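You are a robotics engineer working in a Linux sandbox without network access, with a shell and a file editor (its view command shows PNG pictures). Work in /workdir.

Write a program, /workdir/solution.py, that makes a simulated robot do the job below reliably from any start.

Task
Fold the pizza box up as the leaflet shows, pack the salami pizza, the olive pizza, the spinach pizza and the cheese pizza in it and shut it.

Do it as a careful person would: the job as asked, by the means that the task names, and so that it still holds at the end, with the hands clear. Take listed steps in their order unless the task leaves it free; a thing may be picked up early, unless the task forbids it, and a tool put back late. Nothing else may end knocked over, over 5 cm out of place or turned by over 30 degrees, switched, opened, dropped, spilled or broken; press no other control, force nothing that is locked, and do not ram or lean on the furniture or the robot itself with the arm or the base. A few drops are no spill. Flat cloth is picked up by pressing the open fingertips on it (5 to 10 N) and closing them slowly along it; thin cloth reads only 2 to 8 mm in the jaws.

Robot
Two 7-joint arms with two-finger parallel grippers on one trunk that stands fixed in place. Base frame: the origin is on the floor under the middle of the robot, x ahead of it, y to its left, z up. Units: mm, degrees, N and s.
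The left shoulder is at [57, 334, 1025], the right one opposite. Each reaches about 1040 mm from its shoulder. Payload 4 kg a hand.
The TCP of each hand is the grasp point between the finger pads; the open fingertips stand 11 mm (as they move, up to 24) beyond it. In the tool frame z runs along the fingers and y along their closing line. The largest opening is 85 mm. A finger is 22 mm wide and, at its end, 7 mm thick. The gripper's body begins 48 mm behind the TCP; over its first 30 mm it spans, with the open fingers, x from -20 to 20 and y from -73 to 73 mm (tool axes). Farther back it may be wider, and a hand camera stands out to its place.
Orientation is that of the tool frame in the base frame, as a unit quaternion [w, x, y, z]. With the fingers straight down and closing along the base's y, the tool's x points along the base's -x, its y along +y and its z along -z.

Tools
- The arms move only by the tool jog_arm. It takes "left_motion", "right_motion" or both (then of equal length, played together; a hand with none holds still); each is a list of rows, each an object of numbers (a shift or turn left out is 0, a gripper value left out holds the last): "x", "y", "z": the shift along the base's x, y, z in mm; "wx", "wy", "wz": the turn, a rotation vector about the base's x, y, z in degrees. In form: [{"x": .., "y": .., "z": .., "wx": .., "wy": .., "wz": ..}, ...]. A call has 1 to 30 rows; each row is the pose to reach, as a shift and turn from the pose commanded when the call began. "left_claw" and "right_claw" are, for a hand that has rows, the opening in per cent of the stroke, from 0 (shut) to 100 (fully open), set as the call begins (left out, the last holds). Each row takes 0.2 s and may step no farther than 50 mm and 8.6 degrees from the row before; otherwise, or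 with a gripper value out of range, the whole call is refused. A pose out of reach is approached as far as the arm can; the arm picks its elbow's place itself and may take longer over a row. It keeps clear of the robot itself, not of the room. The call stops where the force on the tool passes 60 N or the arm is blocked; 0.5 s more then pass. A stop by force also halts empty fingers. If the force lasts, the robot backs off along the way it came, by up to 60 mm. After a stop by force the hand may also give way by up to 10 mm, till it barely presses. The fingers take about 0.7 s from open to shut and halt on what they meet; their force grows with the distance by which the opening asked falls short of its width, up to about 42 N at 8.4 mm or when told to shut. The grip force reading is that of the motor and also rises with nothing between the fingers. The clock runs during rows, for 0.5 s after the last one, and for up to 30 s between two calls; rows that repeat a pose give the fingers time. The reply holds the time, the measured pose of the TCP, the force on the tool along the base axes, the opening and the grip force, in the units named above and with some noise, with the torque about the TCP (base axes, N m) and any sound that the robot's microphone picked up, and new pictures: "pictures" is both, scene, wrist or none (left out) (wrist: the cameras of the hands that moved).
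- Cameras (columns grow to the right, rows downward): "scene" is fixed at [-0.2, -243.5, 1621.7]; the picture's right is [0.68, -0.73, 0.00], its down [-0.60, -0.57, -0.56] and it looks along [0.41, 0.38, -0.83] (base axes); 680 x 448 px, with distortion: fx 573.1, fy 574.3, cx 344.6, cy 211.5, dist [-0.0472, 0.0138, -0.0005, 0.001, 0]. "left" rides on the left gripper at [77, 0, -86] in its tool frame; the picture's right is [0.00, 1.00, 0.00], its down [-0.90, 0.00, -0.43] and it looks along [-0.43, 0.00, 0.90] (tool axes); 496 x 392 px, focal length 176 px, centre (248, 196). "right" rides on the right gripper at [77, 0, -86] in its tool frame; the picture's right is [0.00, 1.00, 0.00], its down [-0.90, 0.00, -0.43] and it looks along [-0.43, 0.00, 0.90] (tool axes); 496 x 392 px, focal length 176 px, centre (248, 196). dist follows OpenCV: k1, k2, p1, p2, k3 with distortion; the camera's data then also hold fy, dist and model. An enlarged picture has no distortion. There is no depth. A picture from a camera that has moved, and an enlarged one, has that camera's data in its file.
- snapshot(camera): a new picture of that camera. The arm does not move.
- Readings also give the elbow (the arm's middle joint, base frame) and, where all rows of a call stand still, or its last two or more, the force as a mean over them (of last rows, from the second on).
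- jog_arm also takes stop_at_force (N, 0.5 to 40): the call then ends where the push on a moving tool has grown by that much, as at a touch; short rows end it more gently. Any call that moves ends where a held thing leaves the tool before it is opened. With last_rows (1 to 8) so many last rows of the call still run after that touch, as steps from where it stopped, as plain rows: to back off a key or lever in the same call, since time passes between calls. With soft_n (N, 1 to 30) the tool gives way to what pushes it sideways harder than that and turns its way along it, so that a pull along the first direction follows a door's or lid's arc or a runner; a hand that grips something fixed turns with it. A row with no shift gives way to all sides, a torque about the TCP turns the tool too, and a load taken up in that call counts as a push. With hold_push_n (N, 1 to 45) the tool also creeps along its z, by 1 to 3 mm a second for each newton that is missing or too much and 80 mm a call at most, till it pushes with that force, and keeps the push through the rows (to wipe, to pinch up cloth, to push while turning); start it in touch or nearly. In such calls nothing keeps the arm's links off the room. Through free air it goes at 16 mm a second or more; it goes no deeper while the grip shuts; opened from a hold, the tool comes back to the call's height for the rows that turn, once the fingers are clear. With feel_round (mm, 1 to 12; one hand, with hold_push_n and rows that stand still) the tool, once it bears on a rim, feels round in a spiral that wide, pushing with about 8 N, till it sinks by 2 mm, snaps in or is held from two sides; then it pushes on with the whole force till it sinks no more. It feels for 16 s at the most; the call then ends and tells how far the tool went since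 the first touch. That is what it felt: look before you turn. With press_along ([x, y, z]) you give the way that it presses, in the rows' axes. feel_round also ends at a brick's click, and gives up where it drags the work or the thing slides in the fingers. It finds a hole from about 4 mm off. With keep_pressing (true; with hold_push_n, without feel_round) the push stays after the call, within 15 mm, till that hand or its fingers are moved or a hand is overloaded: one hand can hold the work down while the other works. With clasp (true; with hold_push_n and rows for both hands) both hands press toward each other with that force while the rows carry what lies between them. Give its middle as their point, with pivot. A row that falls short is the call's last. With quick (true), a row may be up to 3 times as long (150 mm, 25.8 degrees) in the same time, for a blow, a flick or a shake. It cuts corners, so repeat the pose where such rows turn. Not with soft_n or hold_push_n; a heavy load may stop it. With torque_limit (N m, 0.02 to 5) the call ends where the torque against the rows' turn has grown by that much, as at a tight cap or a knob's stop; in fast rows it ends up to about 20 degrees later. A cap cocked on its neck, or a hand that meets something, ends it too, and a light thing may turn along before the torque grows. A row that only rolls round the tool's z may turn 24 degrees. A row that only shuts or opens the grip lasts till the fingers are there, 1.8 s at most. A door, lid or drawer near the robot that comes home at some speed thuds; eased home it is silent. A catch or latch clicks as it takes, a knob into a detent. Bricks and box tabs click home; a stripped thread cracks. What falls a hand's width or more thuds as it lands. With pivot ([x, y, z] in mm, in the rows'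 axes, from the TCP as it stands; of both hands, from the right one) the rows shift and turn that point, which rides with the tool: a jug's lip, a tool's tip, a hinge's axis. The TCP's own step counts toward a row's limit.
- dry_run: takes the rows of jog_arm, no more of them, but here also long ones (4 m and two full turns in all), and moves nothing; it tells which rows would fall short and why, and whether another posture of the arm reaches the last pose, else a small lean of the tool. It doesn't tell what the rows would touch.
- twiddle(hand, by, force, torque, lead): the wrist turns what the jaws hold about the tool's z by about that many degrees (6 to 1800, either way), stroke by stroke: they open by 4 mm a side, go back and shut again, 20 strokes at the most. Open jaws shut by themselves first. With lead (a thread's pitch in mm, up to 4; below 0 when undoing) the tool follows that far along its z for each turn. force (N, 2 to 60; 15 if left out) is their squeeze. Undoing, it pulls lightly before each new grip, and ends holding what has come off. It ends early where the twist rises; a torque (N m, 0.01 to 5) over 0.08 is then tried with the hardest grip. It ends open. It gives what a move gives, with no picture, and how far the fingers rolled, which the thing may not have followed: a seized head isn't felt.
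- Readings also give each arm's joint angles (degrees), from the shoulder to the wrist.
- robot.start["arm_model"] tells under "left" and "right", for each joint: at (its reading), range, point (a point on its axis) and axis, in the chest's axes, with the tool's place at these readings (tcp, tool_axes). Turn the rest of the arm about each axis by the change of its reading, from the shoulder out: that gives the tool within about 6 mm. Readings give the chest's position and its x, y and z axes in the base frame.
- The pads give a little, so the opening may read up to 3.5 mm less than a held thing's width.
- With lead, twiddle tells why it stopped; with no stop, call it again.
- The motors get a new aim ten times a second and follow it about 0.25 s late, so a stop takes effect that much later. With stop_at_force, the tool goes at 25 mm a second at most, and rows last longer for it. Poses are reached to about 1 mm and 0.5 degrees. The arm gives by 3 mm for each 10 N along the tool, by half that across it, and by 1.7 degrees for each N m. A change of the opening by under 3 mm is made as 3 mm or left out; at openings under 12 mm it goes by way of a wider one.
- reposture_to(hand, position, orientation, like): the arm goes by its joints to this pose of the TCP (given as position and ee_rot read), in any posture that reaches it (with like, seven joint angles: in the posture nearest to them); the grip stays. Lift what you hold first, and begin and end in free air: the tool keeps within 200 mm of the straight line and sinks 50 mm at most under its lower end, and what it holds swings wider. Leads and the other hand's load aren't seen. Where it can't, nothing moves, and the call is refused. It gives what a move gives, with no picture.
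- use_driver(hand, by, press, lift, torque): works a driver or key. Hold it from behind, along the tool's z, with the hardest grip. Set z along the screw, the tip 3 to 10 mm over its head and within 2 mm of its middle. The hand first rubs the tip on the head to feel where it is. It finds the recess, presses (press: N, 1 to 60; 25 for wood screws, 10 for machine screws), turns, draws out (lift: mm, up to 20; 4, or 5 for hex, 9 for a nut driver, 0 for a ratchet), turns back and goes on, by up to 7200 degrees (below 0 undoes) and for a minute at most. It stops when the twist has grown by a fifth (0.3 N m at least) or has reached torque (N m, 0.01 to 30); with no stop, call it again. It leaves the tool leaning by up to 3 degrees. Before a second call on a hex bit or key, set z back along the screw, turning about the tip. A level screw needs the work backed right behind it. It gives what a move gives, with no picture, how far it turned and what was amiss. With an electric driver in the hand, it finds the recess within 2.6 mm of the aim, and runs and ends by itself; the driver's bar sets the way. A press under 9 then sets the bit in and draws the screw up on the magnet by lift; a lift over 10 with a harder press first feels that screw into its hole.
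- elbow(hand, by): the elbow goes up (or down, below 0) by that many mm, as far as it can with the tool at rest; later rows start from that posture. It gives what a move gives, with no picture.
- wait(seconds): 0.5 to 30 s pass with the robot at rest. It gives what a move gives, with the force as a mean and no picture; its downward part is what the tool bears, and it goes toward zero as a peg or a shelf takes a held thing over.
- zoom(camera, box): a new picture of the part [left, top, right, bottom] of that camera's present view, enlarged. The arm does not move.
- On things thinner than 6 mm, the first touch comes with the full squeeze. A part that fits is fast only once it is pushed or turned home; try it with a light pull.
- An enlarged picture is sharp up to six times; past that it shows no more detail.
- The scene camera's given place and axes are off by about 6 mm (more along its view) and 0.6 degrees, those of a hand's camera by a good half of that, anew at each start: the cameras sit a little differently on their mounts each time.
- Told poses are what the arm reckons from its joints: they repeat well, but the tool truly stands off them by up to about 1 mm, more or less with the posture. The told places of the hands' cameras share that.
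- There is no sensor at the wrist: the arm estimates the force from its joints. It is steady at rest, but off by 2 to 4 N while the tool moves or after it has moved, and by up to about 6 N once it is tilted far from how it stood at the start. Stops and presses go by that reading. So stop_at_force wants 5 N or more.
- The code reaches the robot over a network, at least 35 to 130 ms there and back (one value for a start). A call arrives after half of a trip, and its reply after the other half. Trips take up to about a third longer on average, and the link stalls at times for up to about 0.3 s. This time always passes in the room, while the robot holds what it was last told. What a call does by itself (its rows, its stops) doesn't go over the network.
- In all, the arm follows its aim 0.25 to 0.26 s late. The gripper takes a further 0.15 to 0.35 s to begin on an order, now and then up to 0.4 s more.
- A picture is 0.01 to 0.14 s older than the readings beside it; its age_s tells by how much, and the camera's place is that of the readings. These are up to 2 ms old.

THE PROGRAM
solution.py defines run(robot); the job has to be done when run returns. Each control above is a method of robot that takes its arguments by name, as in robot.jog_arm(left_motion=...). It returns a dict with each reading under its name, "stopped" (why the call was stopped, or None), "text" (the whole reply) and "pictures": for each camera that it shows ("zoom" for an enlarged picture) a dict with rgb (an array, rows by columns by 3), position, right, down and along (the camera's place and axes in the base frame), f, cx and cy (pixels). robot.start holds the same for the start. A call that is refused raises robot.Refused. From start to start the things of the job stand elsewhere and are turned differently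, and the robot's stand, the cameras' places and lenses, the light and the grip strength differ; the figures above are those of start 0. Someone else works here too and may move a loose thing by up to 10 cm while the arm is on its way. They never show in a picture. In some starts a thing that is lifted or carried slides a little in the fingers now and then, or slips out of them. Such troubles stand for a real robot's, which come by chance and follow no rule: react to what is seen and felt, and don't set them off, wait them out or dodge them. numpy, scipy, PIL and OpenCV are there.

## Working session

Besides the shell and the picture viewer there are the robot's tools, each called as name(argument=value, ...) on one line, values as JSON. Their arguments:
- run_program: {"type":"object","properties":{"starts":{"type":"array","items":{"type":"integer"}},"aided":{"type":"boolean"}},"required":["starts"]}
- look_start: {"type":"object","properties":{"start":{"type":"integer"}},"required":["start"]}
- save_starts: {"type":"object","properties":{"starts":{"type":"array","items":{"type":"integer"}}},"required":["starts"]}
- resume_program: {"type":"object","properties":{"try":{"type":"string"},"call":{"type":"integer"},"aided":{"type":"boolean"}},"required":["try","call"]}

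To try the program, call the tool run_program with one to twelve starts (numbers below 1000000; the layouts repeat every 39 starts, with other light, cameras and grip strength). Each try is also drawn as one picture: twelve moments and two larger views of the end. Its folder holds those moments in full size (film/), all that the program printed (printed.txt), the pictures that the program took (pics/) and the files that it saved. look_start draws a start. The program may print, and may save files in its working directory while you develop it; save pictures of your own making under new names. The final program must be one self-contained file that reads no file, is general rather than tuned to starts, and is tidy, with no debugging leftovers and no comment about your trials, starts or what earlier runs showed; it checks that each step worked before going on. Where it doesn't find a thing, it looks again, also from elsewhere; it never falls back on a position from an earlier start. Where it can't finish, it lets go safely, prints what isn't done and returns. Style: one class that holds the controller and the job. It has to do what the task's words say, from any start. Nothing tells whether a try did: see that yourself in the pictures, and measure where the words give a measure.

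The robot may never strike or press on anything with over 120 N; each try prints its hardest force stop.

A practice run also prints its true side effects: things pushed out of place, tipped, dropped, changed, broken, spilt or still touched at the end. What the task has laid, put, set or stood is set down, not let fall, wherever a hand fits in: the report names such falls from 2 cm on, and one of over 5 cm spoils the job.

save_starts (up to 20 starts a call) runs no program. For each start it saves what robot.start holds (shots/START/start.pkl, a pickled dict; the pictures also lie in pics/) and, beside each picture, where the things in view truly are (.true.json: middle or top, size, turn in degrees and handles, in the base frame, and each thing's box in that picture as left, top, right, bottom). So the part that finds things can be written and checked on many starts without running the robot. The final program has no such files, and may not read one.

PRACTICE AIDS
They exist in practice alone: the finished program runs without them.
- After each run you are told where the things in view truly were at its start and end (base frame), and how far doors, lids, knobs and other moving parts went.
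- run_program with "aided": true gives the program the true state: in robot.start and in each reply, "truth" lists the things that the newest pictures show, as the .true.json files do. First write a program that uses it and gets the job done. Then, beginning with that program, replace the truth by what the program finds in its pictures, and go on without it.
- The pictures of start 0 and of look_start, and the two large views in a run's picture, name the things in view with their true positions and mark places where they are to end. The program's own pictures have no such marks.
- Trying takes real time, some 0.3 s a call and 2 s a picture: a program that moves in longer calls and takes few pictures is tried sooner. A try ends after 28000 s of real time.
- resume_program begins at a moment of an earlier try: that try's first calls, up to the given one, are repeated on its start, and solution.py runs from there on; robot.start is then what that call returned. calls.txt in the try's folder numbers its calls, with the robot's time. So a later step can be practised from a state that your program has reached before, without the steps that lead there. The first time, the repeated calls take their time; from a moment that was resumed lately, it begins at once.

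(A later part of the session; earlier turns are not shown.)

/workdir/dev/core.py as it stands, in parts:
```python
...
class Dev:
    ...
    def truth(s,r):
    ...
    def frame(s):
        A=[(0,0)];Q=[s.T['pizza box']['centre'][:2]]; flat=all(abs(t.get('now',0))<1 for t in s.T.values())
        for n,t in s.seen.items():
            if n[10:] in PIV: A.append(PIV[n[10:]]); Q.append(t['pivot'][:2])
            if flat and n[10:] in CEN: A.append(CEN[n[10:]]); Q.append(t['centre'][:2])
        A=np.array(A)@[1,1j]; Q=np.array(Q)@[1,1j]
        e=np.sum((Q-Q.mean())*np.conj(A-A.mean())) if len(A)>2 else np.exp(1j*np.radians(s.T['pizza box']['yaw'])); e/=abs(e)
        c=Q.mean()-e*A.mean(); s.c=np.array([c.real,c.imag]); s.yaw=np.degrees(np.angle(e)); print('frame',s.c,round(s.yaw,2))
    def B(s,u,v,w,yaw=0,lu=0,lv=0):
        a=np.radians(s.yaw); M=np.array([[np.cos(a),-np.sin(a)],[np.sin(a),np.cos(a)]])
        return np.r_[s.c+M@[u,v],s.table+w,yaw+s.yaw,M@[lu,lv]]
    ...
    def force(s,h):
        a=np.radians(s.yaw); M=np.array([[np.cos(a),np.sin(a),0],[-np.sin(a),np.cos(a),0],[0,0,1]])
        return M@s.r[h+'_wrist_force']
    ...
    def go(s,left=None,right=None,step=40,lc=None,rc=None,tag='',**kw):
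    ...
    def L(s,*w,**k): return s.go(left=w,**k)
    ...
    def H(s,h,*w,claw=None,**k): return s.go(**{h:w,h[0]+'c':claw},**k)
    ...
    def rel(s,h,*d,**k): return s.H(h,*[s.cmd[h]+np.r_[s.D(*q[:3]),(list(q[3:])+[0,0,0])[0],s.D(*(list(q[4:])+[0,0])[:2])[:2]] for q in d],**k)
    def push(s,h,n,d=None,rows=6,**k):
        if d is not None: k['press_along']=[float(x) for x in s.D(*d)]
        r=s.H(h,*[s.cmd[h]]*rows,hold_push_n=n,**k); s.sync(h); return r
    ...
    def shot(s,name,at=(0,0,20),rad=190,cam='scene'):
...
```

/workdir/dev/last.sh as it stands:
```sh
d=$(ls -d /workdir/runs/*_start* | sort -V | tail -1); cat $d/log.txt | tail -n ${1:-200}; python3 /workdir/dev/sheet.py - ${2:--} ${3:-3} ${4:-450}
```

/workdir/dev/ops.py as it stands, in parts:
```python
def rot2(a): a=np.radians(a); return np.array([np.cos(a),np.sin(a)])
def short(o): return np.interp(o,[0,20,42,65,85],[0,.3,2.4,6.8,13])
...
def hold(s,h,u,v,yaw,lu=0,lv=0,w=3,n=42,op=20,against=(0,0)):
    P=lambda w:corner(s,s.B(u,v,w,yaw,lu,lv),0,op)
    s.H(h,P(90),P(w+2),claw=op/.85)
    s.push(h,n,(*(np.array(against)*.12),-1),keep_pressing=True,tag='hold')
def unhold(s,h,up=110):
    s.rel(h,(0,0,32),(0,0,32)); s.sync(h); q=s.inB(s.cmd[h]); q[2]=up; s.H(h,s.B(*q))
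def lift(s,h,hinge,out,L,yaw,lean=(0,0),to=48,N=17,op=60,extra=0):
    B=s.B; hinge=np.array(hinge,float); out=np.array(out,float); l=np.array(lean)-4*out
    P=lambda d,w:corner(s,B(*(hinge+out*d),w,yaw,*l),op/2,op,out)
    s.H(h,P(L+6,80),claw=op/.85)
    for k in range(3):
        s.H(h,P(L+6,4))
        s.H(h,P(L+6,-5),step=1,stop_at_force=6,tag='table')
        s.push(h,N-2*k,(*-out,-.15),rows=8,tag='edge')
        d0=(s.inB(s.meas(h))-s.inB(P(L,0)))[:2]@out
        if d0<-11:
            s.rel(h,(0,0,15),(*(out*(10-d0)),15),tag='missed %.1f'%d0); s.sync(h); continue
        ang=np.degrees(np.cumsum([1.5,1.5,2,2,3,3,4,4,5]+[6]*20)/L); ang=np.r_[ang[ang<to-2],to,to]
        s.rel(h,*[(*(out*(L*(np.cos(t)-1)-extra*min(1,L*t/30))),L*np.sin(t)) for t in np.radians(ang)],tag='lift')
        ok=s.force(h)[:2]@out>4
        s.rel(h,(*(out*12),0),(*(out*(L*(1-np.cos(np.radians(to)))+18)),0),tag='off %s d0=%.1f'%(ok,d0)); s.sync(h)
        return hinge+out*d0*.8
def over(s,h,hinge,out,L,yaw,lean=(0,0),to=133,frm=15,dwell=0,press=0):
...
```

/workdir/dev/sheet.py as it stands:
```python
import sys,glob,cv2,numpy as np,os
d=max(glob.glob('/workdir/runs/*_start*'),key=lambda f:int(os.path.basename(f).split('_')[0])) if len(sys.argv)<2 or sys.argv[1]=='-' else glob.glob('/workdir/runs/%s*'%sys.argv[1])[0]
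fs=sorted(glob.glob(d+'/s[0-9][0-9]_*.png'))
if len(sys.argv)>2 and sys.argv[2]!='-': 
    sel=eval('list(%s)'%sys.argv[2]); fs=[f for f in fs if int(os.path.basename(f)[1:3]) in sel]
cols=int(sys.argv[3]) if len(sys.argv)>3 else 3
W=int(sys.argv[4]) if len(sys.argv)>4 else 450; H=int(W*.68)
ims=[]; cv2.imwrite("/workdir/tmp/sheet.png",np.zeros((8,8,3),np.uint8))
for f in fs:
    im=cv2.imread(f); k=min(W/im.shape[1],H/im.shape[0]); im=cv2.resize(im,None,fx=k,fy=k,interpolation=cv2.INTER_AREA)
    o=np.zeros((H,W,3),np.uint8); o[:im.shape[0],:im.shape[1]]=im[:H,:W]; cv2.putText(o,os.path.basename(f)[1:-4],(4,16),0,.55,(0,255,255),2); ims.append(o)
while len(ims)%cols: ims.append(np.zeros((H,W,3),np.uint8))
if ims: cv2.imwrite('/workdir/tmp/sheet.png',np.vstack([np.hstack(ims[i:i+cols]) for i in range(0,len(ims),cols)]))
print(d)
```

resume_program(try="029_start18", call=89, aided=true)

```text
start 18: the program ran to its end; ended at 322 s after 49 calls; force stops 0; side effects: none; picture: runs/030_start18/film.png
truly, at the start (base frame, mm): pizza box middle [409.0, 117.0, 741.0], turned 10.0 degrees; salami pizza middle [366.0, -270.0, 760.0], turned -94.0 degrees; pizza box inside top [408.0, 119.0, 743.0], turned 10.0 degrees; olive pizza middle [367.0, -186.0, 760.0], turned -92.0 degrees; spinach pizza middle [480.0, -272.0, 760.0], turned -90.0 degrees; cheese pizza middle [481.0, -188.0, 760.0], turned -88.0 degrees; pizza box front wall middle [430.0, -2.0, 741.0], turned to -0.0 degrees (shut 90.0, open 0.0); pizza box wall top middle [435.0, -29.0, 741.0], turned to -0.0 degrees (shut 90.0, open 0.0); pizza box right front ear middle [544.0, 17.0, 741.0], turned to -0.0 degrees (shut 90.0, open 0.0); serving board middle [423.0, -229.0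, 745.0], turned -91.0 degrees; pizza box right side middle [523.0, 138.0, 741.0], turned to 0.0 degrees (shut 90.0, open 0.0); pizza box inner wall middle [440.0, -55.0, 741.0], turned to 0.0 degrees (shut 90.0, open 0.0); green shaker lid middle [670.0, -200.0, 820.0], turned -90.0 degrees; pizza box left front ear middle [317.0, -24.0, 741.0], turned to -0.0 degrees (shut 90.0, open 0.0); pizza box left side middle [295.0, 96.0, 741.0], turned to 0.0 degrees (shut 90.0, open 0.0); leaflet middle [717.0, 64.0, 873.0], turned -86.0 degrees
truly, at the end (base frame, mm): pizza box middle [421.0, 123.0, 742.0], turned 11.0 degrees; salami pizza middle [366.0, -270.0, 760.0], turned -94.0 degrees; pizza box inside top [421.0, 124.0, 743.0], turned 11.0 degrees; olive pizza middle [367.0, -186.0, 760.0], turned -92.0 degrees; spinach pizza middle [480.0, -272.0, 760.0], turned -90.0 degrees; cheese pizza middle [481.0, -188.0, 760.0], turned -88.0 degrees; pizza box left lid wing middle [273.0, 339.0, 742.0], turned to 1.4 degrees (shut 90.0, open 0.0); pizza box left back ear middle [339.0, 207.0, 766.0], turned to 80.6 degrees (shut 90.0, open 0.0); pizza box lid flap middle [362.0, 441.0, 761.0], turned to 102.6 degrees (shut 90.0, open 0.0); pizza box lid middle [378.0, 355.0, 741.0], turned to 0.0 degrees (shut 90.0, open 0.0); pizza box back wall middle [399.0, 241.0, 742.0], turned to -0.0 degrees (shut 90.0, open 0.0); pizza box right lid wing middle [460.0, 374.0, 760.0], turned to 98.8 degrees (shut 90.0, open 0.0); pizza box left side middle [331.0, 106.0, 766.0], turned to 89.6 degrees (shut 90.0, open 0.0); pizza box right back ear middle [467.0, 233.0, 766.0], turned to 76.1 degrees (shut 90.0, open 0.0); pizza box right side middle [511.0, 139.0, 766.0],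 turned to 89.6 degrees (shut 90.0, open 0.0); pizza box wall top middle [438.0, 31.0, 789.0], turned to 92.6 degrees (shut 90.0, open 0.0)
truly, parts that move: pizza box front wall turns from 90 (shut) to 0 (open) degrees: -0 at the start, -0 to 90.6 on the way, 89.4 at the end; pizza box wall top turns from 90 (shut) to 0 (open) degrees: -0 at the start, -0 to 94.1 on the way, 92.6 at the end; pizza box right front ear turns from 90 (shut) to 0 (open) degrees: -0 at the start, -0 to -0 on the way, -0 at the end; pizza box right side turns from 90 (shut) to 0 (open) degrees: 0 at the start, 0 to 89.7 on the way, 89.6 at the end; pizza box inner wall turns from 90 (shut) to 0 (open) degrees: 0 at the start, 0 to 123.7 on the way, 86.6 at the end; pizza box left front ear turns from 90 (shut) to 0 (open) degrees: -0 at the start, -0 to 90.9 on the way, 89.6 at the end; pizza box left side turns from 90 (shut) to 0 (open) degrees: 0 at the start, 0 to 89.7 on the way, 89.6 at the end; pizza box back wall turns from 90 (shut) to 0 (open) degrees: 0 at the start, -2.3 to 0 on the way, -0 at the end
```

```bash
cd /workdir && sh dev/last.sh 100 - 2 600 | cut -c1-190
```

```text
      T: box [417.0, 120.0, 742.0] yaw 10.0 tilt 0 wall_top=92.6 Lfront_ear=89.6 front_wall=89.4 inner_wall=86.5 Rside=89.7 Lside=89.7 Rback_ear=76.1 Lback_ear=80.6
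frame [417.  120.4] 9.63
#1 207s  L [109.7 290.6 119.4 269.9  -0.1 -15. ] F[ 1.  -0.9 -0.2] o0.0 g34 R [ -0.2 121.  149.5 -90.1  -0.2  30.1] F[ 1.9  4.  -2.4] o34.0 g0 
#2 209s  R [ -0.  200.7  10.  -90.   -0.2  30. ] F[-0.4  3.3 -2.4] o19.9 g0 
#3 211s hold R [  2.6 203.2   7.1 -89.8   0.3  31.1] F[-7.3 -7.5 37.4] o19.9 g10 
      T: box [418.0, 123.0, 742.0] yaw 9.0 tilt 0 Llid_wing=0.1 Rlid_wing=0.1
#4 214s  L [102.2 253.9  79.2 269.9  -3.9 -14.7] F[ 1.3 -0.6 -0.4] o60.0 g0 
#5 215s  L [102.1 254.    3.  269.9  -4.  -14.7] F[ 1.9  0.4 -0.7] o60.0 g0 
      T: lid=0.1
#6 217s table L [102.6 254.    0.  269.9  -3.9 -14.7] F[ 0.8 -0.1  0. ] o60.4 g0 stopped in row 8 (left hand): touch
#7 219s edge L [ 96.6 256.1  -0.9 269.7  -2.5 -14.4] F[16.9  0.7 -0.2] o61.9 g7 
      T: box [419.0, 125.0, 742.0] yaw 10.0 tilt 0 Rlid_wing=0.5
#8 222s lift L [ 80.9 256.5  30.1 270.   -2.5 -14.3] F[11.3  1.9  2.9] o61.6 g6 
      T: Rlid_wing=50.3 back_wall=-0.1
#9 223s off True d0=-0.4 L [103.4 254.   26.2 269.8  -4.1 -14.7] F[ 1.4 -0.2 -0.2] o60.0 g0 
      T: Rlid_wing=21.8
frame [419.2 125. ] 10.09
#10 224s  L [147.9 265.   45.6 270.2  -0.1 -15.1] F[ 1.3 -0.9 -0.3] o0.0 g36 
#11 228s over L [ 72.4 265.7  21.8 270.2   0.7 -15. ] F[ 7.4 -0.8  2.1] o0.0 g36 
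      T: Rlid_wing=138.2
#12 230s press L [ 67.9 265.4  11.5 270.3   0.1 -14.9] F[-0.9  1.1  5.9] o0.0 g36 
      T: Rlid_wing=163.2 lid_flap=0.1
      T: box [420.0, 125.0, 742.0] yaw 10.0 tilt 0 Rlid_wing=165.0
#14 244s off L [127.5 264.8  72.8 269.6   0.1 -15. ] F[ 1.1  0.8 -0.6] o0.0 g36 
      T: Rlid_wing=98.9
#15 247s  L [ 60.2 339.9  97.7 179.8  -0.   -0.2] F[1.  0.3 1. ] o0.0 g37 
      T: Llid_wing=0.2
#16 248s  L [  0.1 343.1  74.3 179.7   0.3  -4.1] F[ 1.4  1.  -0.6] o60.0 g0 
#17 249s  L [ -0.3 342.8  -2.  180.1  -0.3  -4.2] F[ 0.8  0.8 -1.2] o60.0 g0 
#18 251s table L [ -0.1 343.6  -5.  180.1  -0.1  -4.2] F[ 0.3 -0.9  0.9] o60.4 g1 stopped in row 7 (left hand): touch
#19 253s edge L [  1.5 335.9  -3.8 180.6  -0.   -2.9] F[-2.6 15.3  6.6] o61.9 g9 
      T: lid_flap=0.0
#20 256s lift L [  1.5 321.9  26.  180.6   0.1  -2.9] F[-1.2 13.6  8.3] o61.9 g9 
      T: lid_flap=49.1
#21 257s off True d0=-1.8 L [  0.  344.8  22.3 180.1  -0.3  -4.2] F[-0.1  0.1  0.1] o60.0 g0 
      T: lid_flap=21.3
frame [420. 125.] 10.11
#22 258s  L [ -0.1 388.8  45.6 179.8   0.    0.1] F[ 0.8  0.5 -1.2] o0.0 g36 
#23 262s over L [  0.2 309.6  19.8 179.9   0.1   0.3] F[-0.2  4.6  0.2] o0.0 g36 
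      T: lid_flap=142.8
#24 264s press L [  1.  307.5   6.7 179.6   0.2   0.1] F[0.7 0.2 3.9] o0.0 g36 
      T: lid_flap=169.9
      T: lid_flap=170.9
#26 278s off L [ -0.9 369.5  73.  180.2   0.1   0.1] F[-0.1  0.8  0.9] o0.0 g36 
      T: lid_flap=102.7
#27 279s  R [ -1.  197.    7.8 -90.4   0.3  30.3] F[0.3 4.6 1.7] o19.9 g0 
      T: box [419.0, 122.0, 742.0] yaw 10.0 tilt 0 lid=0.0 back_wall=-0.0 lid_flap=102.6
#28 280s  R [ -2.4 195.   74.5 -90.3   0.2  30. ] F[ 2.3  3.  -2.2] o19.6 g0 stopped in row 3 (right hand): the held thing left the tool; the commanded pose is now the measured one
      T: box [419.0, 121.0, 742.0] yaw 10.0 tilt 0
frame [419.  121.2] 10.26
#29 shot 1 a
#30 284s  L [ -2.  290.8 117.7 270.   -0.2 -30.1] F[ 2.5 -1.  -0.9] o0.0 g36 R [-110.8  200.7  119.4  -90.1   -0.1   20. ] F[ 0.3  3.5 -0.2] o19.6 g0 
#31 285s  L [ -1.7 270.2   8.4 269.9  -0.3 -30.3] F[ 2.7 -0.6  1.4] o19.9 g0 
#32 287s hold L [ -1.3 270.3   7.5 269.7  -0.  -30.6] F[-0.3  1.  43.9] o20.8 g4 
      T: box [419.0, 122.0, 742.0] yaw 10.0 tilt 0
#33 289s  R [-104.2  227.1   80.4  -90.2    3.9   20. ] F[-0.1  2.9 -2.5] o59.5 g0 
#34 290s  R [-103.3  227.5    4.2  -90.2    3.9   20. ] F[ 1.5  3.8 -1.6] o59.5 g0 
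#35 293s table R [-103.1  227.9    0.4  -90.3    3.9   20. ] F[ 1.3  3.1 -0.8] o59.5 g0 stopped in row 9 (right hand): touch
      T: Rlid_wing=98.8 Rside=89.6 inner_wall=86.6
#36 295s edge R [-94.1 229.2  -1.  -89.6   2.2  19.8] F[-16.2  -0.4   6.1] o61.9 g10 
      T: Llid_wing=0.0
#37 297s lift R [-94.4 228.4   1.8 -89.7   2.1  19.5] F[-0.3  4.7 -1.9] o60.0 g1 stopped in row 6 (right hand): the held thing left the tool; the commanded pose is now the measured one
      T: box [421.0, 122.0, 742.0] yaw 10.0 tilt 0 Llid_wing=2.9
#38 298s off False d0=-2.9 R [-123.9  227.9    2.8  -89.7    2.5   19.6] F[ 1.   2.1 -1.6] o59.5 g0 
      T: Llid_wing=1.8
frame [421.1 122.2] 10.33
#39 300s  R [-148.   215.6   45.   -90.    -0.4   20.1] F[ 0.6  4.8 -2.9] o0.0 g33 
#40 303s over R [-68.3 215.5  19.1 -90.   -0.4  20.1] F[ 0.2  2.3 -0.3] o0.0 g34 
#41 305s press R [-67.7 216.2   5.3 -89.9  -0.3  20.1] F[-2.1 -3.4 13.9] o0.0 g35 
      T: Lside=89.6
#43 319s off R [-128.   213.9   65.2  -90.    -0.1   20.2] F[ 2.2 -0.  -2.8] o0.0 g33 
#44 320s  L [ -3.5 270.6  22.9 269.9  -0.2 -30. ] F[ 1.7 -0.4 -1.2] o19.9 g0 
      T: box [421.0, 123.0, 742.0] yaw 11.0 tilt 0 Llid_wing=1.4
#45 321s  L [ -4.5 270.2 150.3 270.   -0.1 -29.9] F[ 1.   0.  -1.4] o19.9 g0 
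frame [420.9 122.8] 10.48
#46 shot 2 b
#47 shot 3 b
#48 shot 4 b
/workdir/runs/030_start18
```

```bash
cd /workdir && sed -i 's/l=np.array(lean)-4\*out/l=np.array(lean)-5.5*out/' dev/ops.py && sed -n 119,123p runs/030_start18/calls.txt; cat > dev/e1.py <<'E'
def lidpt(b,l,sl,d):
    """(v,w) of a point sl along the lid from its hinge and d inward of it, back wall at b, lid crease at l"""
    h=np.array([96.6,1.5])+48.1*rot2(b); e=rot2(b+l)
    return h+sl*e+d*np.array([-e[1],e[0]])
def run(robot):
    s=Dev(robot,(270,-90)); s.frame(); B=s.B
    def W(t):
        s.r=robot.wait(seconds=t); s.calls+=1; s.truth(s.r)
    hg=lift(s,'right',(-87.4,215),(-1,0),39.8,-90,(0,20)); s.frame()
    over(s,'right',(-87.4,215),(-1,0),39.8,-90,(0,20),to=160,press=0,dwell=12)
    unhold(s,'left',150); s.frame()
    s.shot('b',at=(0,200,20)); s.shot('b',cam='right'); s.shot('b',cam='left')
    s.go(left=[B(84,300,120,270,0,-30)],right=[B(-50,100,120,-90,0,30),B(0,20,120,-90,0,30)])
    hold(s,'right',0,30,-90,0,30)
    s.frame()
    G=lambda b,d=16:B(85,*lidpt(b,0,125,d),270,0,b-30)
    s.L(G(0,70),G(0),lc=40)
    s.L(G(0),G(0),G(0),lc=0,tag='pinch')
    for b in (10,25,40,52): s.L(G(b),step=20,tag='raise')
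    s.shot('c',at=(0,150,60),rad=250)
    s.L(*[G(b) for b in (45,35,25,18,18)],step=20,tag='back')
    s.L(G(18),G(18),G(18),lc=40); s.L(G(18,80))
    s.shot('c',at=(0,150,60),rad=250)
E
cat dev/core.py dev/ops.py dev/e1.py > solution.py
```

```text
119 279.7 s zoom
120 283.6 s jog_arm
121 285.0 s jog_arm
122 286.8 s jog_arm
123 289.0 s jog_arm
```

resume_program(try="030_start18", call=121, aided=true)

```text
start 18: the program ran to its end; ended at 350 s after 37 calls; force stops 0; side effects: pizza box is still touched; picture: runs/031_start18/film.png
truly, at the start (base frame, mm): pizza box middle [409.0, 117.0, 741.0], turned 10.0 degrees; salami pizza middle [366.0, -270.0, 760.0], turned -94.0 degrees; pizza box inside top [408.0, 119.0, 743.0], turned 10.0 degrees; olive pizza middle [367.0, -186.0, 760.0], turned -92.0 degrees; spinach pizza middle [480.0, -272.0, 760.0], turned -90.0 degrees; cheese pizza middle [481.0, -188.0, 760.0], turned -88.0 degrees; pizza box front wall middle [430.0, -2.0, 741.0], turned to -0.0 degrees (shut 90.0, open 0.0); pizza box wall top middle [435.0, -29.0, 741.0], turned to -0.0 degrees (shut 90.0, open 0.0); pizza box right front ear middle [544.0, 17.0, 741.0], turned to -0.0 degrees (shut 90.0, open 0.0); serving board middle [423.0, -229.0, 745.0], turned -91.0 degrees; pizza box right side middle [523.0, 138.0, 741.0], turned to 0.0 degrees (shut 90.0, open 0.0); pizza box inner wall middle [440.0, -55.0, 741.0], turned to 0.0 degrees (shut 90.0, open 0.0); green shaker lid middle [670.0, -200.0, 820.0], turned -90.0 degrees; pizza box left front ear middle [317.0, -24.0, 741.0], turned to -0.0 degrees (shut 90.0, open 0.0); pizza box left side middle [295.0, 96.0, 741.0], turned to 0.0 degrees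 (shut 90.0, open 0.0); leaflet middle [717.0, 64.0, 873.0], turned -86.0 degrees
truly, at the end (base frame, mm): pizza box middle [443.0, 130.0, 741.0], turned 9.0 degrees; salami pizza middle [366.0, -270.0, 760.0], turned -94.0 degrees; pizza box inside top [443.0, 131.0, 743.0], turned 9.0 degrees; spinach pizza middle [480.0, -272.0, 760.0], turned -90.0 degrees; cheese pizza middle [481.0, -188.0, 760.0], turned -88.0 degrees; pizza box back wall middle [424.0, 248.0, 746.0], turned to 9.8 degrees (shut 90.0, open 0.0); pizza box left back ear middle [363.0, 215.0, 766.0], turned to 80.8 degrees (shut 90.0, open 0.0); pizza box right side middle [534.0, 144.0, 766.0], turned to 88.4 degrees (shut 90.0, open 0.0); pizza box left side middle [352.0, 115.0, 766.0], turned to 88.5 degrees (shut 90.0, open 0.0); pizza box right back ear middle [493.0, 238.0, 766.0], turned to 76.3 degrees (shut 90.0, open 0.0); pizza box right lid wing middle [493.0, 369.0, 797.0], turned to 90.6 degrees (shut 90.0, open 0.0); pizza box inner wall middle [458.0, 41.0, 768.0], turned to 104.0 degrees (shut 90.0, open 0.0); pizza box wall top middle [458.0, 37.0, 790.0], turned to 74.8 degrees (shut 90.0, open 0.0); pizza box front wall middle [459.0, 34.0, 766.0], turned to 89.6 degrees (shut 90.0, open 0.0); pizza box lid flap middle [395.0, 434.0, 823.0], turned to 102.6 degrees (shut 90.0, open 0.0); pizza box lid middle [407.0, 358.0, 778.0], turned to 8.3 degrees (shut 90.0, open 0.0)
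truly, parts that move: pizza box front wall turns from 90 (shut) to 0 (open) degrees: -0 at the start, -0 to 89.6 on the way, 89.6 at the end; pizza box wall top turns from 90 (shut) to 0 (open) degrees: -0 at the start, -0 to 92.6 on the way, 74.8 at the end; pizza box right front ear turns from 90 (shut) to 0 (open) degrees: -0 at the start, -0 to 89.6 on the way, 89.6 at the end; pizza box right side turns from 90 (shut) to 0 (open) degrees: 0 at the start, 0 to 89.7 on the way, 88.4 at the end; pizza box inner wall turns from 90 (shut) to 0 (open) degrees: 0 at the start, 0 to 104 on the way, 104 at the end; pizza box left front ear turns from 90 (shut) to 0 (open) degrees: -0 at the start, -0 to -0 on the way, -0 at the end; pizza box left side turns from 90 (shut) to 0 (open) degrees: 0 at the start, 0 to 89.7 on the way, 88.5 at the end; pizza box right back ear turns from 90 (shut) to 0 (open) degrees: 76.1 at the start, 76.1 to 84.3 on the way, 76.3 at the end
```

```bash
cd /workdir && sh dev/last.sh 100 - 3 520 | cut -c1-190
```

```text
      T: box [419.0, 121.0, 742.0] yaw 10.0 tilt 0 lid_flap=102.6 Rlid_wing=98.9 Llid_wing=0.2 Lback_ear=80.6 Rback_ear=76.1 Lside=89.7 Rside=89.7 wall_top=92.6
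frame [419.1 121.5] 10.3
#1 287s  R [-103.3  227.5   81.1  -90.     5.6   20. ] F[ 1.   3.3 -2.3] o59.5 g0 
      T: box [419.0, 122.0, 742.0] yaw 10.0 tilt 0
#2 288s  R [-102.6  227.6    5.8  -90.     5.6   20.1] F[ 0.7  1.8 -0.2] o59.5 g0 
      T: inner_wall=86.5
#3 290s table R [-103.4  227.     1.7  -90.     5.5   20. ] F[ 1.2  4.3 -1.6] o60.0 g0 stopped in row 9 (right hand): touch
#4 292s edge R [-70.9 229.5   1.1 -90.    4.9  20.3] F[-3.9  4.3  5.8] o60.8 g4 
      T: box [434.0, 122.0, 742.0] yaw 8.0 tilt 0 Llid_wing=0.0 Rlid_wing=98.8 Rside=89.6 inner_wall=86.6
#5 294s missed -26.1 R [-102.5  227.4   11.   -90.     5.7   20.2] F[ 0.4  5.  -2.4] o59.5 g0 
      T: box [439.0, 122.0, 742.0] yaw 8.0 tilt 0 Llid_wing=0.5
#6 296s  R [-104.1  226.2    4.9  -90.1    5.3   19.7] F[ 0.5  2.4 -2.5] o59.5 g0 
#7 298s table R [-103.8  226.     1.   -90.     5.1   19.7] F[0.6 2.3 1.4] o60.0 g0 stopped in row 9 (right hand): touch
#8 300s edge R [-72.3 228.2   0.8 -90.1   4.6  19.9] F[-4.7  3.7  5.7] o60.4 g4 
#9 301s missed -24.7 R [-104.2  226.1   10.7  -90.1    5.3   19.7] F[-0.1  3.5 -0.7] o59.5 g0 
#10 302s  R [-102.9  226.9    5.   -90.     5.5   20. ] F[ 1.2  2.8 -1.3] o59.5 g0 
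#11 304s table R [-102.7  227.1    1.7  -90.     5.5   20. ] F[-0.5  2.9  0.7] o60.0 g0 stopped in row 9 (right hand): touch
#12 306s edge R [-73.7 228.7   0.8 -90.    4.9  20.3] F[-3.9  1.7  4.2] o60.4 g4 
#13 308s missed -23.3 R [-104.1  227.1   11.5  -90.     5.6   20.1] F[ 2.2  3.2 -3. ] o59.5 g0 
frame [439.2 122.1] 8.27
#14 309s  R [-147.1  214.7   45.7  -90.    -0.    19.9] F[ 2.2  2.6 -3.1] o0.0 g33 
      T: Lside=89.6
#15 313s over R [-64.2 215.   13.7 -90.    0.   20. ] F[ 0.3  2.7 -2.4] o0.0 g34 
#17 327s off R [-127.1  215.3   75.4  -90.     0.    20. ] F[ 0.1  1.7 -0.8] o0.0 g34 
#18 328s  L [-31.8 272.9  40.8 272.    1.  -30.1] F[ 2.6 -0.1 -1.7] o19.9 g0 
#19 329s  L [-31.7 272.5 150.  272.1   1.1 -29.8] F[ 1.1 -0.4 -1.4] o19.9 g0 
frame [439.2 122.1] 8.27
#20 shot 1 b
#21 shot 2 b
#22 shot 3 b
#23 332s  L [ 84.4 300.  119.3 270.2  -0.2 -30. ] F[ 2.1 -0.5 -1. ] o19.9 g0 R [  0.9  19.6 119.6 -90.1  -0.1  30.1] F[ 2.   4.3 -3.3] o0.0 g33 
      T: front_wall=89.4
#24 333s  R [ -0.2  39.6   9.4 -90.1  -0.1  30.1] F[ 4.4  3.8 -3.7] o19.9 g0 
#25 335s hold R [  1.9  40.5   7.  -89.9   0.   30.6] F[-7.2 -6.7 42.3] o21.6 g7 
      T: box [440.0, 123.0, 741.0] yaw 8.0 tilt 0
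frame [439.6 122.8] 8.11
#26 337s  L [ 85.  269.4  17.5 270.3  -0.1 -29.9] F[ 1.5 -0.3  0. ] o34.0 g0 
#27 339s pinch L [ 86.7 269.6  17.5 270.    0.1 -29.8] F[ 4.6  0.4 -2. ] o2.9 g39 
      T: box [440.0, 124.0, 741.0] yaw 8.0 tilt 0 Rlid_wing=90.2 back_wall=0.1
#28 340s raise L [ 86.5 264.9  46.9 270.3   0.3 -19.4] F[ 4.2  0.7 -3. ] o2.9 g40 
      T: Rlid_wing=90.3 back_wall=8.7 lid=1.7
#29 341s raise L [ 86.  247.3  87.4 270.2   0.2  -3.8] F[ 2.6  2.9 -6.1] o2.9 g39 
      T: box [441.0, 124.0, 741.0] yaw 9.0 tilt 0 Rlid_wing=90.4 back_wall=17.0 Rside=88.8 Rback_ear=76.7 lid=10.5 inner_wall=90.6 wall_top=88.6
#30 343s raise L [ 85.5 218.6 121.1 270.5  -0.1  11.1] F[  0.1   0.1 -11.4] o3.1 g40 
      T: box [441.0, 126.0, 741.0] yaw 9.0 tilt 0 back_wall=22.7 Lback_ear=81.0 Rback_ear=78.2 Rside=88.1 Lside=89.1 lid=23.6 inner_wall=99.8 wall_top=79.2
#31 344s raise L [ 86.1 187.1 150.9 270.2   0.2  20.8] F[-3.9 -2.3 -5.4] o3.1 g40 
      T: box [443.0, 129.0, 741.0] yaw 10.0 tilt 0 Rlid_wing=91.1 back_wall=43.3 Rback_ear=84.3 Lback_ear=84.8 Rside=88.0 Lside=88.5 lid=16.6 inner_wall=104.0 wall_top=74.8
#32 shot 4 c
      T: Rlid_wing=90.9 back_wall=43.1 Lback_ear=84.7 Rside=88.1 lid=16.9
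#33 346s back L [ 86.7 256.5  75.5 270.3   0.5 -12.8] F[0.2 1.7 2.7] o3.1 g40 
      T: box [443.0, 130.0, 741.0] yaw 9.0 tilt 0 Rlid_wing=90.7 Lback_ear=80.8 back_wall=3.9 Rside=88.3 Rback_ear=76.3 lid=22.3
#34 348s  L [ 87.  256.6  75.3 270.1   0.2 -12.7] F[ 0.5  0.2 -0.2] o34.0 g0 
      T: Rlid_wing=90.6 back_wall=9.8 lid=8.3
#35 349s  L [ 85.9 236.3 131.6 270.    0.3 -11.9] F[ 0.3  0.6 -1. ] o34.0 g0 
      T: Rside=88.4 front_wall=89.6
#36 shot 5 c
/workdir/runs/031_start18
```

View /workdir/tmp/sheet.png

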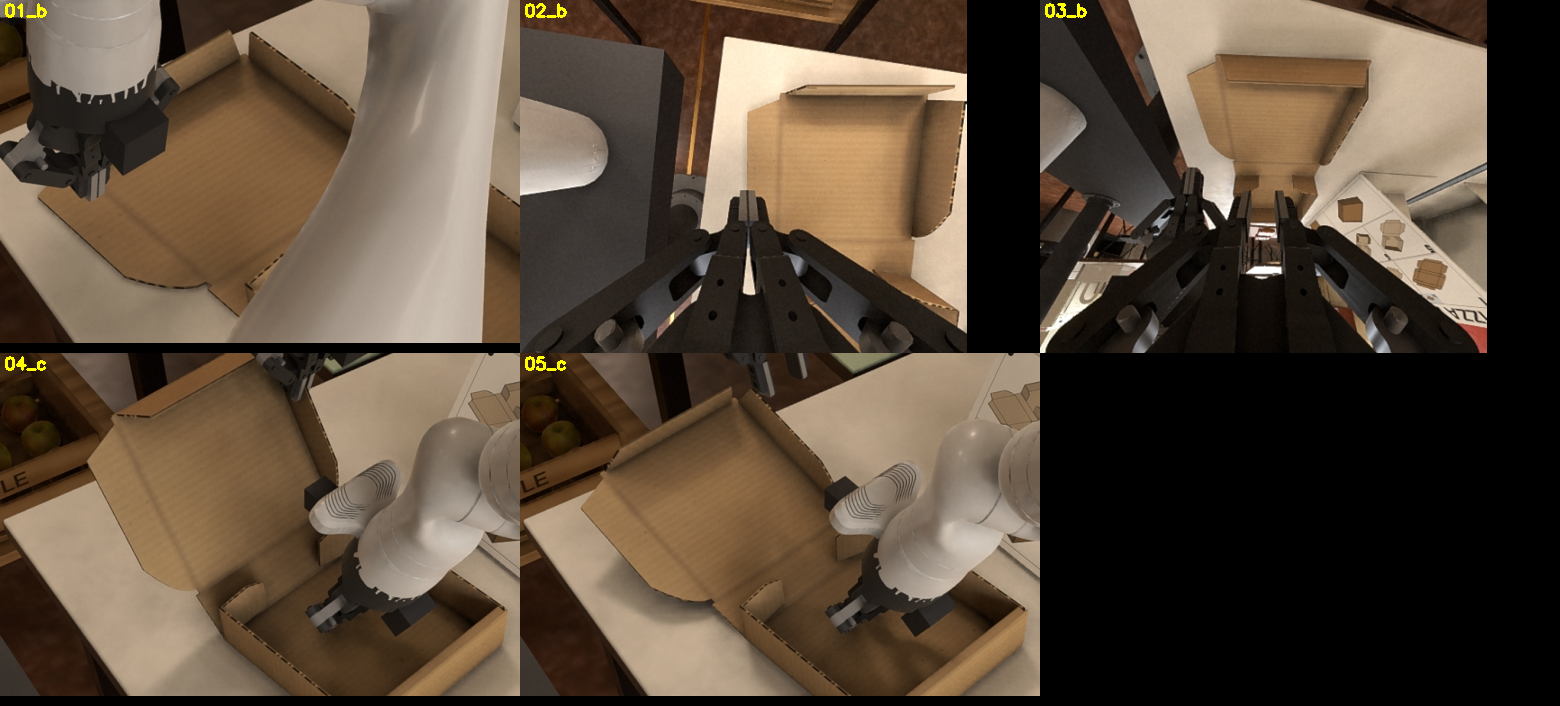

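```bash
cd /workdir
cat >> dev/ops.py <<'E'
def lidpt(b,l,sl,d):
    """(v,w) of a point sl along the lid from its hinge and d inward of it, back wall at b, lid crease at l"""
    h=np.array([96.6,1.5])+48.1*rot2(b); e=rot2(b+l)
    return h+sl*e+d*np.array([-e[1],e[0]])
def W(s,t):
    s.r=s.robot.wait(seconds=t); s.calls+=1; s.truth(s.r)
def ear2(s,h,su,sv,yaw,lv=0,frm=-32,gap=6,op=52,r=30,w=16,dwell=0):
    B=s.B; way=[]
    def P(uf,vc,o,w=w): return B(su*(uf+o/2),sv*vc+np.tan(np.radians(lv))*(33-w),w-short(o),yaw,0,lv)
    for a in np.r_[frm,np.arange(frm//15*15+15,140,15)]:
        c,n=rot2(a); p=np.array([91.5,93.2])+r*np.array([-n,c])+1.5*np.array([c,n])
        way.append((p[0]+12.5*np.clip((100-a)/20,0,1),p[1]+11*np.clip(a/10,-1,1)))
    s.H(h,P(*way[0],op,75),P(*way[0],op,75),claw=op/.85)
    s.H(h,*[P(*q,op) for q in way],P(93-op/2-2.5,way[-1][1]-3,op),step=20,tag='ear')
    q=P(93-gap-1,way[-1][1]-3,gap); s.H(h,*[q]*6,claw=gap/.85,tag='pinch')
    if dwell: W(s,dwell)
    q=P(93-gap-1-6,way[-1][1]-3,gap+12); s.H(h,q,q,q,P(93-gap-7,way[-1][1]-3,gap+12,75),claw=(gap+12)/.85,tag='off')
E
cat > dev/e1.py <<'E'
def run(robot):
    s=Dev(robot,(270,-90)); s.frame(); B=s.B
    hg=lift(s,'right',(-87.4,215),(-1,0),39.8,-90,(0,20)); s.frame()
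    over(s,'right',(-87.4,215),(-1,0),39.8,-90,(0,20),to=148,press=13,dwell=0)
    ear2(s,'right',-1,1,-90,10,frm=50)
    ear2(s,'right',1,1,-90,10,frm=50)
    unhold(s,'left',150); s.frame()
    s.shot('b',at=(0,200,20)); s.shot('b',cam='right')
    s.go(left=[B(84,300,120,270,0,-30)],right=[B(0,0,120,-90,0,30)])
    hold(s,'right',0,0,-90,0,30)
    s.frame()
    G=lambda b,d=16:B(85,*lidpt(b,0,125,d),270,0,b-35)
    s.L(G(0,70),G(0),lc=40)
    s.L(G(0),G(0),G(0),lc=0,tag='pinch')
    for b in (10,25,40,52): s.L(G(b),step=20,tag='raise')
    s.shot('c',at=(0,150,60),rad=250)
    s.L(*[G(b) for b in (45,35,25,18,18)],step=20,tag='back')
    s.L(G(18),G(18),G(18),lc=40); s.L(G(18,80))
    s.shot('c',at=(0,150,60),rad=250)
E
cat dev/core.py dev/ops.py dev/e1.py > solution.py
```

```text
(no output)
```

resume_program(try="030_start18", call=122, aided=true)

```text
start 18: the program ran to its end; ended at 345 s after 37 calls; force stops 0; side effects: pizza box is still touched; picture: runs/032_start18/film.png
truly, at the start (base frame, mm): pizza box middle [409.0, 117.0, 741.0], turned 10.0 degrees; salami pizza middle [366.0, -270.0, 760.0], turned -94.0 degrees; pizza box inside top [408.0, 119.0, 743.0], turned 10.0 degrees; olive pizza middle [367.0, -186.0, 760.0], turned -92.0 degrees; spinach pizza middle [480.0, -272.0, 760.0], turned -90.0 degrees; cheese pizza middle [481.0, -188.0, 760.0], turned -88.0 degrees; pizza box front wall middle [430.0, -2.0, 741.0], turned to -0.0 degrees (shut 90.0, open 0.0); pizza box wall top middle [435.0, -29.0, 741.0], turned to -0.0 degrees (shut 90.0, open 0.0); pizza box right front ear middle [544.0, 17.0, 741.0], turned to -0.0 degrees (shut 90.0, open 0.0); serving board middle [423.0, -229.0, 745.0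], turned -91.0 degrees; pizza box right side middle [523.0, 138.0, 741.0], turned to 0.0 degrees (shut 90.0, open 0.0); pizza box inner wall middle [440.0, -55.0, 741.0], turned to 0.0 degrees (shut 90.0, open 0.0); green shaker lid middle [670.0, -200.0, 820.0], turned -90.0 degrees; pizza box left front ear middle [317.0, -24.0, 741.0], turned to -0.0 degrees (shut 90.0, open 0.0); pizza box left side middle [295.0, 96.0, 741.0], turned to 0.0 degrees (shut 90.0, open 0.0); leaflet middle [717.0, 64.0, 873.0], turned -86.0 degrees
truly, at the end (base frame, mm): pizza box middle [426.0, 126.0, 741.0], turned 11.0 degrees; salami pizza middle [366.0, -270.0, 760.0], turned -94.0 degrees; pizza box inside top [425.0, 128.0, 743.0], turned 11.0 degrees; spinach pizza middle [480.0, -272.0, 760.0], turned -90.0 degrees; pizza box inner wall middle [443.0, 39.0, 766.0], turned to 86.6 degrees (shut 90.0, open 0.0); pizza box left side middle [336.0, 108.0, 766.0], turned to 89.5 degrees (shut 90.0, open 0.0); pizza box right side middle [516.0, 145.0, 766.0], turned to 89.5 degrees (shut 90.0, open 0.0); pizza box wall top middle [444.0, 35.0, 789.0], turned to 92.6 degrees (shut 90.0, open 0.0); pizza box front wall middle [445.0, 32.0, 766.0], turned to 89.4 degrees (shut 90.0, open 0.0); pizza box right lid wing middle [465.0, 371.0, 792.0], turned to 90.4 degrees (shut 90.0, open 0.0); pizza box left back ear middle [344.0, 204.0, 766.0], turned to 92.0 degrees (shut 90.0, open 0.0); pizza box right back ear middle [471.0, 230.0, 766.0], turned to 91.0 degrees (shut 90.0, open 0.0); pizza box back wall middle [402.0, 244.0, 747.0], turned to 13.8 degrees (shut 90.0, open 0.0); pizza box lid flap middle [364.0, 434.0, 811.0], turned to 102.6 degrees (shut 90.0, open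 0.0); pizza box lid middle [380.0, 355.0, 773.0], turned to -1.1 degrees (shut 90.0, open 0.0); pizza box left lid wing middle [294.0, 336.0, 792.0], turned to 88.7 degrees (shut 90.0, open 0.0)
truly, parts that move: pizza box front wall turns from 90 (shut) to 0 (open) degrees: -0 at the start, -0 to 89.4 on the way, 89.4 at the end; pizza box wall top turns from 90 (shut) to 0 (open) degrees: -0 at the start, -0 to 92.6 on the way, 92.6 at the end; pizza box right front ear turns from 90 (shut) to 0 (open) degrees: -0 at the start, -0 to -0 on the way, -0 at the end; pizza box right side turns from 90 (shut) to 0 (open) degrees: 0 at the start, 0 to 89.7 on the way, 89.5 at the end; pizza box inner wall turns from 90 (shut) to 0 (open) degrees: 0 at the start, 0 to 86.6 on the way, 86.6 at the end; pizza box left front ear turns from 90 (shut) to 0 (open) degrees: -0 at the start, -0 to -0 on the way, -0 at the end; pizza box left side turns from 90 (shut) to 0 (open) degrees: 0 at the start, 0 to 89.7 on the way, 89.5 at the end; pizza box lid flap turns from 90 (shut) to 0 (open) degrees: 102.6 at the start, 102.6 to 102.6 on the way, 102.6 at the end
```

```bash
cd /workdir && sh dev/last.sh 100 - 2 520 | cut -c1-170
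```

```text
      T: box [419.0, 122.0, 742.0] yaw 10.0 tilt 0 lid_flap=102.6 Rlid_wing=98.9 Llid_wing=0.2 Lback_ear=80.6 Rback_ear=76.1 Lside=89.7 Rside=89.7 wall_top=92.6 inner_wal
frame [419.1 121.7] 10.31
#1 289s  R [-102.3  226.6   80.7  -90.     5.7   20.1] F[ 2.   3.4 -0.3] o59.5 g0 
#2 290s  R [-102.   226.8    4.6  -89.9    5.5   20. ] F[ 0.8  4.1 -1.2] o59.5 g0 
#3 292s table R [-101.4  227.1    1.4  -90.     5.5   20. ] F[ 2.2  5.4 -0.3] o59.5 g0 stopped in row 8 (right hand): touch
      T: Rlid_wing=98.8 Rside=89.6 inner_wall=86.6
#4 295s edge R [-94.1 228.8  -0.  -89.4   3.6  19.9] F[-14.5   0.3   5.5] o61.9 g11 
      T: Llid_wing=0.0
#5 297s lift R [-76.5 227.6  29.9 -89.4   3.8  19.8] F[-13.1  -1.8   4.5] o61.9 g10 
      T: box [426.0, 123.0, 742.0] yaw 11.0 tilt 0 Llid_wing=48.8
#6 298s off True d0=-2.9 R [-94.2 226.9  27.4 -90.    5.5  20. ] F[-0.   4.4 -3. ] o59.5 g0 
      T: Llid_wing=20.8
frame [425.6 123.3] 11.09
#7 300s  R [-148.   215.5   45.   -89.8   -0.1   20.1] F[ 1.1  4.1 -3.3] o0.0 g34 
#8 303s over R [-74.2 216.6  19.7 -89.9  -0.5  19.9] F[-5.3  3.9  0.4] o0.0 g34 
      T: Llid_wing=137.2
#9 305s press R [-67.5 216.6   8.1 -90.    0.2  20.4] F[-0.2  1.3  5.8] o0.0 g35 
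      T: Llid_wing=172.0
#10 307s off R [-128.3  213.3   67.5  -90.1   -0.4   19.7] F[ 1.   4.5 -2.6] o0.0 g33 
      T: Llid_wing=88.7
#11 308s  R [-108.5  115.5   63.8  -90.2   -0.     9.8] F[ 1.1  1.6 -0.9] o52.4 g0 
#12 311s ear R [-91.   82.6   4.4 -90.1  -0.2   9.6] F[-0.4  2.7 -2.3] o52.4 g0 
      T: Lback_ear=137.9 Lside=89.6 front_wall=89.4
#13 312s pinch R [-89.8  82.9   8.7 -90.1  -0.1   9.7] F[-0.4  4.5 -2.2] o6.0 g1 
      T: Lback_ear=171.7
#14 314s off R [-90.5  71.9  67.3 -90.1  -0.2   9.6] F[-1.7  3.8 -1.7] o18.0 g0 
      T: lid=0.8 Lback_ear=97.1 Lside=89.5 back_wall=-1.0
#15 317s  R [106.5 115.7  63.  -89.9  -0.2   9.6] F[ 0.9  3.1 -0.8] o52.0 g0 
      T: Lback_ear=92.0
#16 319s ear R [ 89.9  82.2   4.1 -90.1  -0.2   9.6] F[-0.7  2.   0.4] o52.0 g0 
      T: Rback_ear=135.9 lid=0.3 back_wall=-0.4
#17 321s pinch R [ 90.2  82.2   9.  -90.3   0.2   9.7] F[ 3.5  2.3 -2.9] o6.5 g2 
      T: Rback_ear=170.9 lid=0.8 back_wall=-1.0
#18 323s off R [ 88.   71.8  67.3 -90.3  -0.    9.5] F[ 2.   0.8 -2.7] o18.4 g0 
      T: lid=1.1 Rback_ear=95.6 Rside=89.5 back_wall=-1.4
#19 324s  L [ -5.  270.5  23.2 269.2  -0.6 -30. ] F[ 2.1 -0.4 -0.1] o19.9 g0 stopped in row 2 (left hand): the held thing left the tool; the commanded pose is now the mea
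      T: box [424.0, 124.0, 742.0] yaw 11.0 tilt 0 lid=0.8 Rback_ear=91.1 back_wall=-1.0
#20 326s  L [ -5.4 270.8 150.1 269.2  -0.6 -30. ] F[ 2.3 -0.9 -0.8] o19.9 g0 
frame [424.3 124.1] 11.1
#21 shot 1 b
#22 shot 2 b
#23 327s  L [ 84.4 299.5 119.4 269.7  -0.4 -30.1] F[ 1.9 -0.7 -0.1] o19.9 g0 R [ -1.1  -1.2 112.2 -90.4   0.4  29.4] F[ 1.7  4.3 -2.3] o18.4 g0 
#24 329s  R [ -0.4   9.9   7.6 -90.1  -0.1  29.5] F[0.7 2.1 9.5] o18.4 g1 
      T: box [425.0, 124.0, 741.0] yaw 11.0 tilt 0 back_wall=0.7
#25 330s hold R [  0.   10.2   7.1 -89.8  -0.1  29.8] F[-5.9 -6.3 42. ] o19.9 g8 
      T: box [425.0, 125.0, 741.0] yaw 11.0 tilt 0
frame [424.8 124.6] 11.04
#26 332s  L [ 84.5 270.   17.8 269.9   0.  -34.8] F[ 1.6 -1.  -0.8] o34.0 g0 
      T: lid=-0.9
#27 334s pinch L [ 86.4 269.7  18.1 269.9   0.2 -34.9] F[ 4.1 -1.1 -0.6] o2.9 g40 
      T: Rlid_wing=90.4 lid=-1.2
#28 335s raise L [ 86.4 264.7  47.1 270.3   0.2 -24.5] F[ 4.6  0.6 -3.3] o2.9 g40 
      T: Rlid_wing=90.2 lid=1.2 Rback_ear=91.0
#29 336s raise L [ 85.7 248.2  88.3 270.2   0.3  -9.3] F[ 1.5  2.7 -4. ] o2.9 g40 
      T: box [425.0, 126.0, 741.0] yaw 11.0 tilt 0 Rlid_wing=90.4 lid=3.2
#30 338s raise L [ 85.4 220.7 124.5 270.2   0.1   5.7] F[ 0.7  4.  -1.6] o2.9 g40 
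      T: box [425.0, 126.0, 741.0] yaw 12.0 tilt 0 lid=2.9
#31 339s raise L [ 85.6 192.7 147.4 270.2   0.   17.5] F[ 2.4  4.1 -1.6] o2.9 g40 
      T: Rlid_wing=90.5 lid=2.3 back_wall=50.2
#32 shot 3 c
      T: lid=2.2 back_wall=50.3
#33 341s back L [ 86.1 257.8  71.7 270.3   0.1 -16.9] F[2.3 2.8 0.9] o2.9 g39 
      T: box [426.0, 126.0, 741.0] yaw 11.0 tilt 0 Rlid_wing=90.1 lid=-0.4
#34 343s  L [ 85.5 256.3  70.2 269.8   0.  -16.9] F[ 2.5 -0.7 -0.3] o34.0 g0 
      T: Rlid_wing=90.4 lid=-1.1
#35 345s  L [ 85.2 237.4 131.  269.8  -0.  -17. ] F[ 1.4  1.6 -0.6] o34.0 g0 
      T: back_wall=13.8
#36 shot 4 c
/workdir/runs/032_start18
```

View /workdir/tmp/sheet.png

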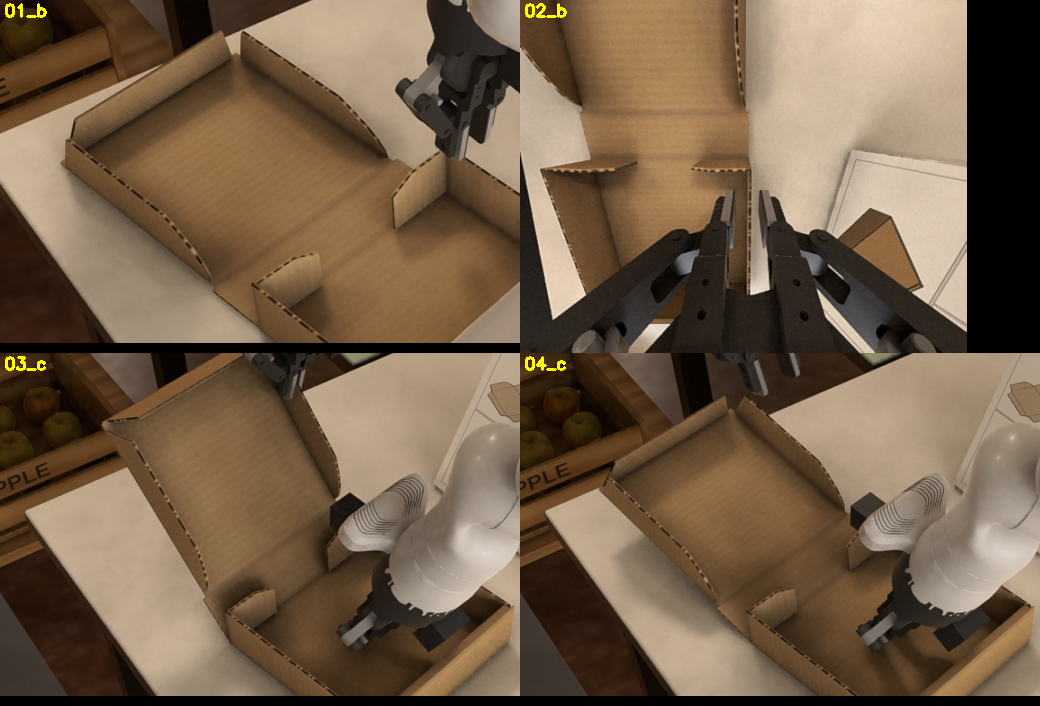

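```bash
cd /workdir
cat > dev/e1.py <<'E'
def run(robot):
    s=Dev(robot,(270,-90)); s.frame(); B=s.B
    unhold(s,'right',100)
    hold(s,'right',-20,-96,-90,0,30,w=51,n=30,op=0,against=(0,1.5))
    s.frame()
    def P(b,l=0):
        if l==0: e=lidpt(b,0,183.3,-1.5); return B(0,e[0]+11,e[1]-22,270)
        e=lidpt(b,l,160,-1.5); return B(0,e[0]+11,e[1],270)
    s.L(B(0,350,140,270),B(0,350,30,270),lc=0)
    for b in (25,45,70,92): s.L(*[P(x) for x in (b-12,b-6,b)],step=25,tag='up')
    s.shot('c',at=(0,100,100),rad=250)
    W(s,10)
    for l in (15,30,45,55,65,72,78,84,90): 
        s.L(P(90,l-3),P(90,l),step=25,tag='l%d'%l); s.truth(robot.snapshot(camera='scene')); s.calls+=1
        if l in (45,78): s.shot('c',at=(0,0,60),rad=220)
    s.push('left',20,(0,0,-1),tag='press'); s.shot('d',at=(0,0,60),rad=220)
    s.rel('left',(0,0,10),(0,0,10)); s.truth(robot.snapshot(camera='scene'))
    s.rel('left',(0,0,40),(0,0,40)); s.shot('d',at=(0,0,60),rad=220)
E
cat dev/core.py dev/ops.py dev/e1.py > solution.py
```

```text
(no output)
```

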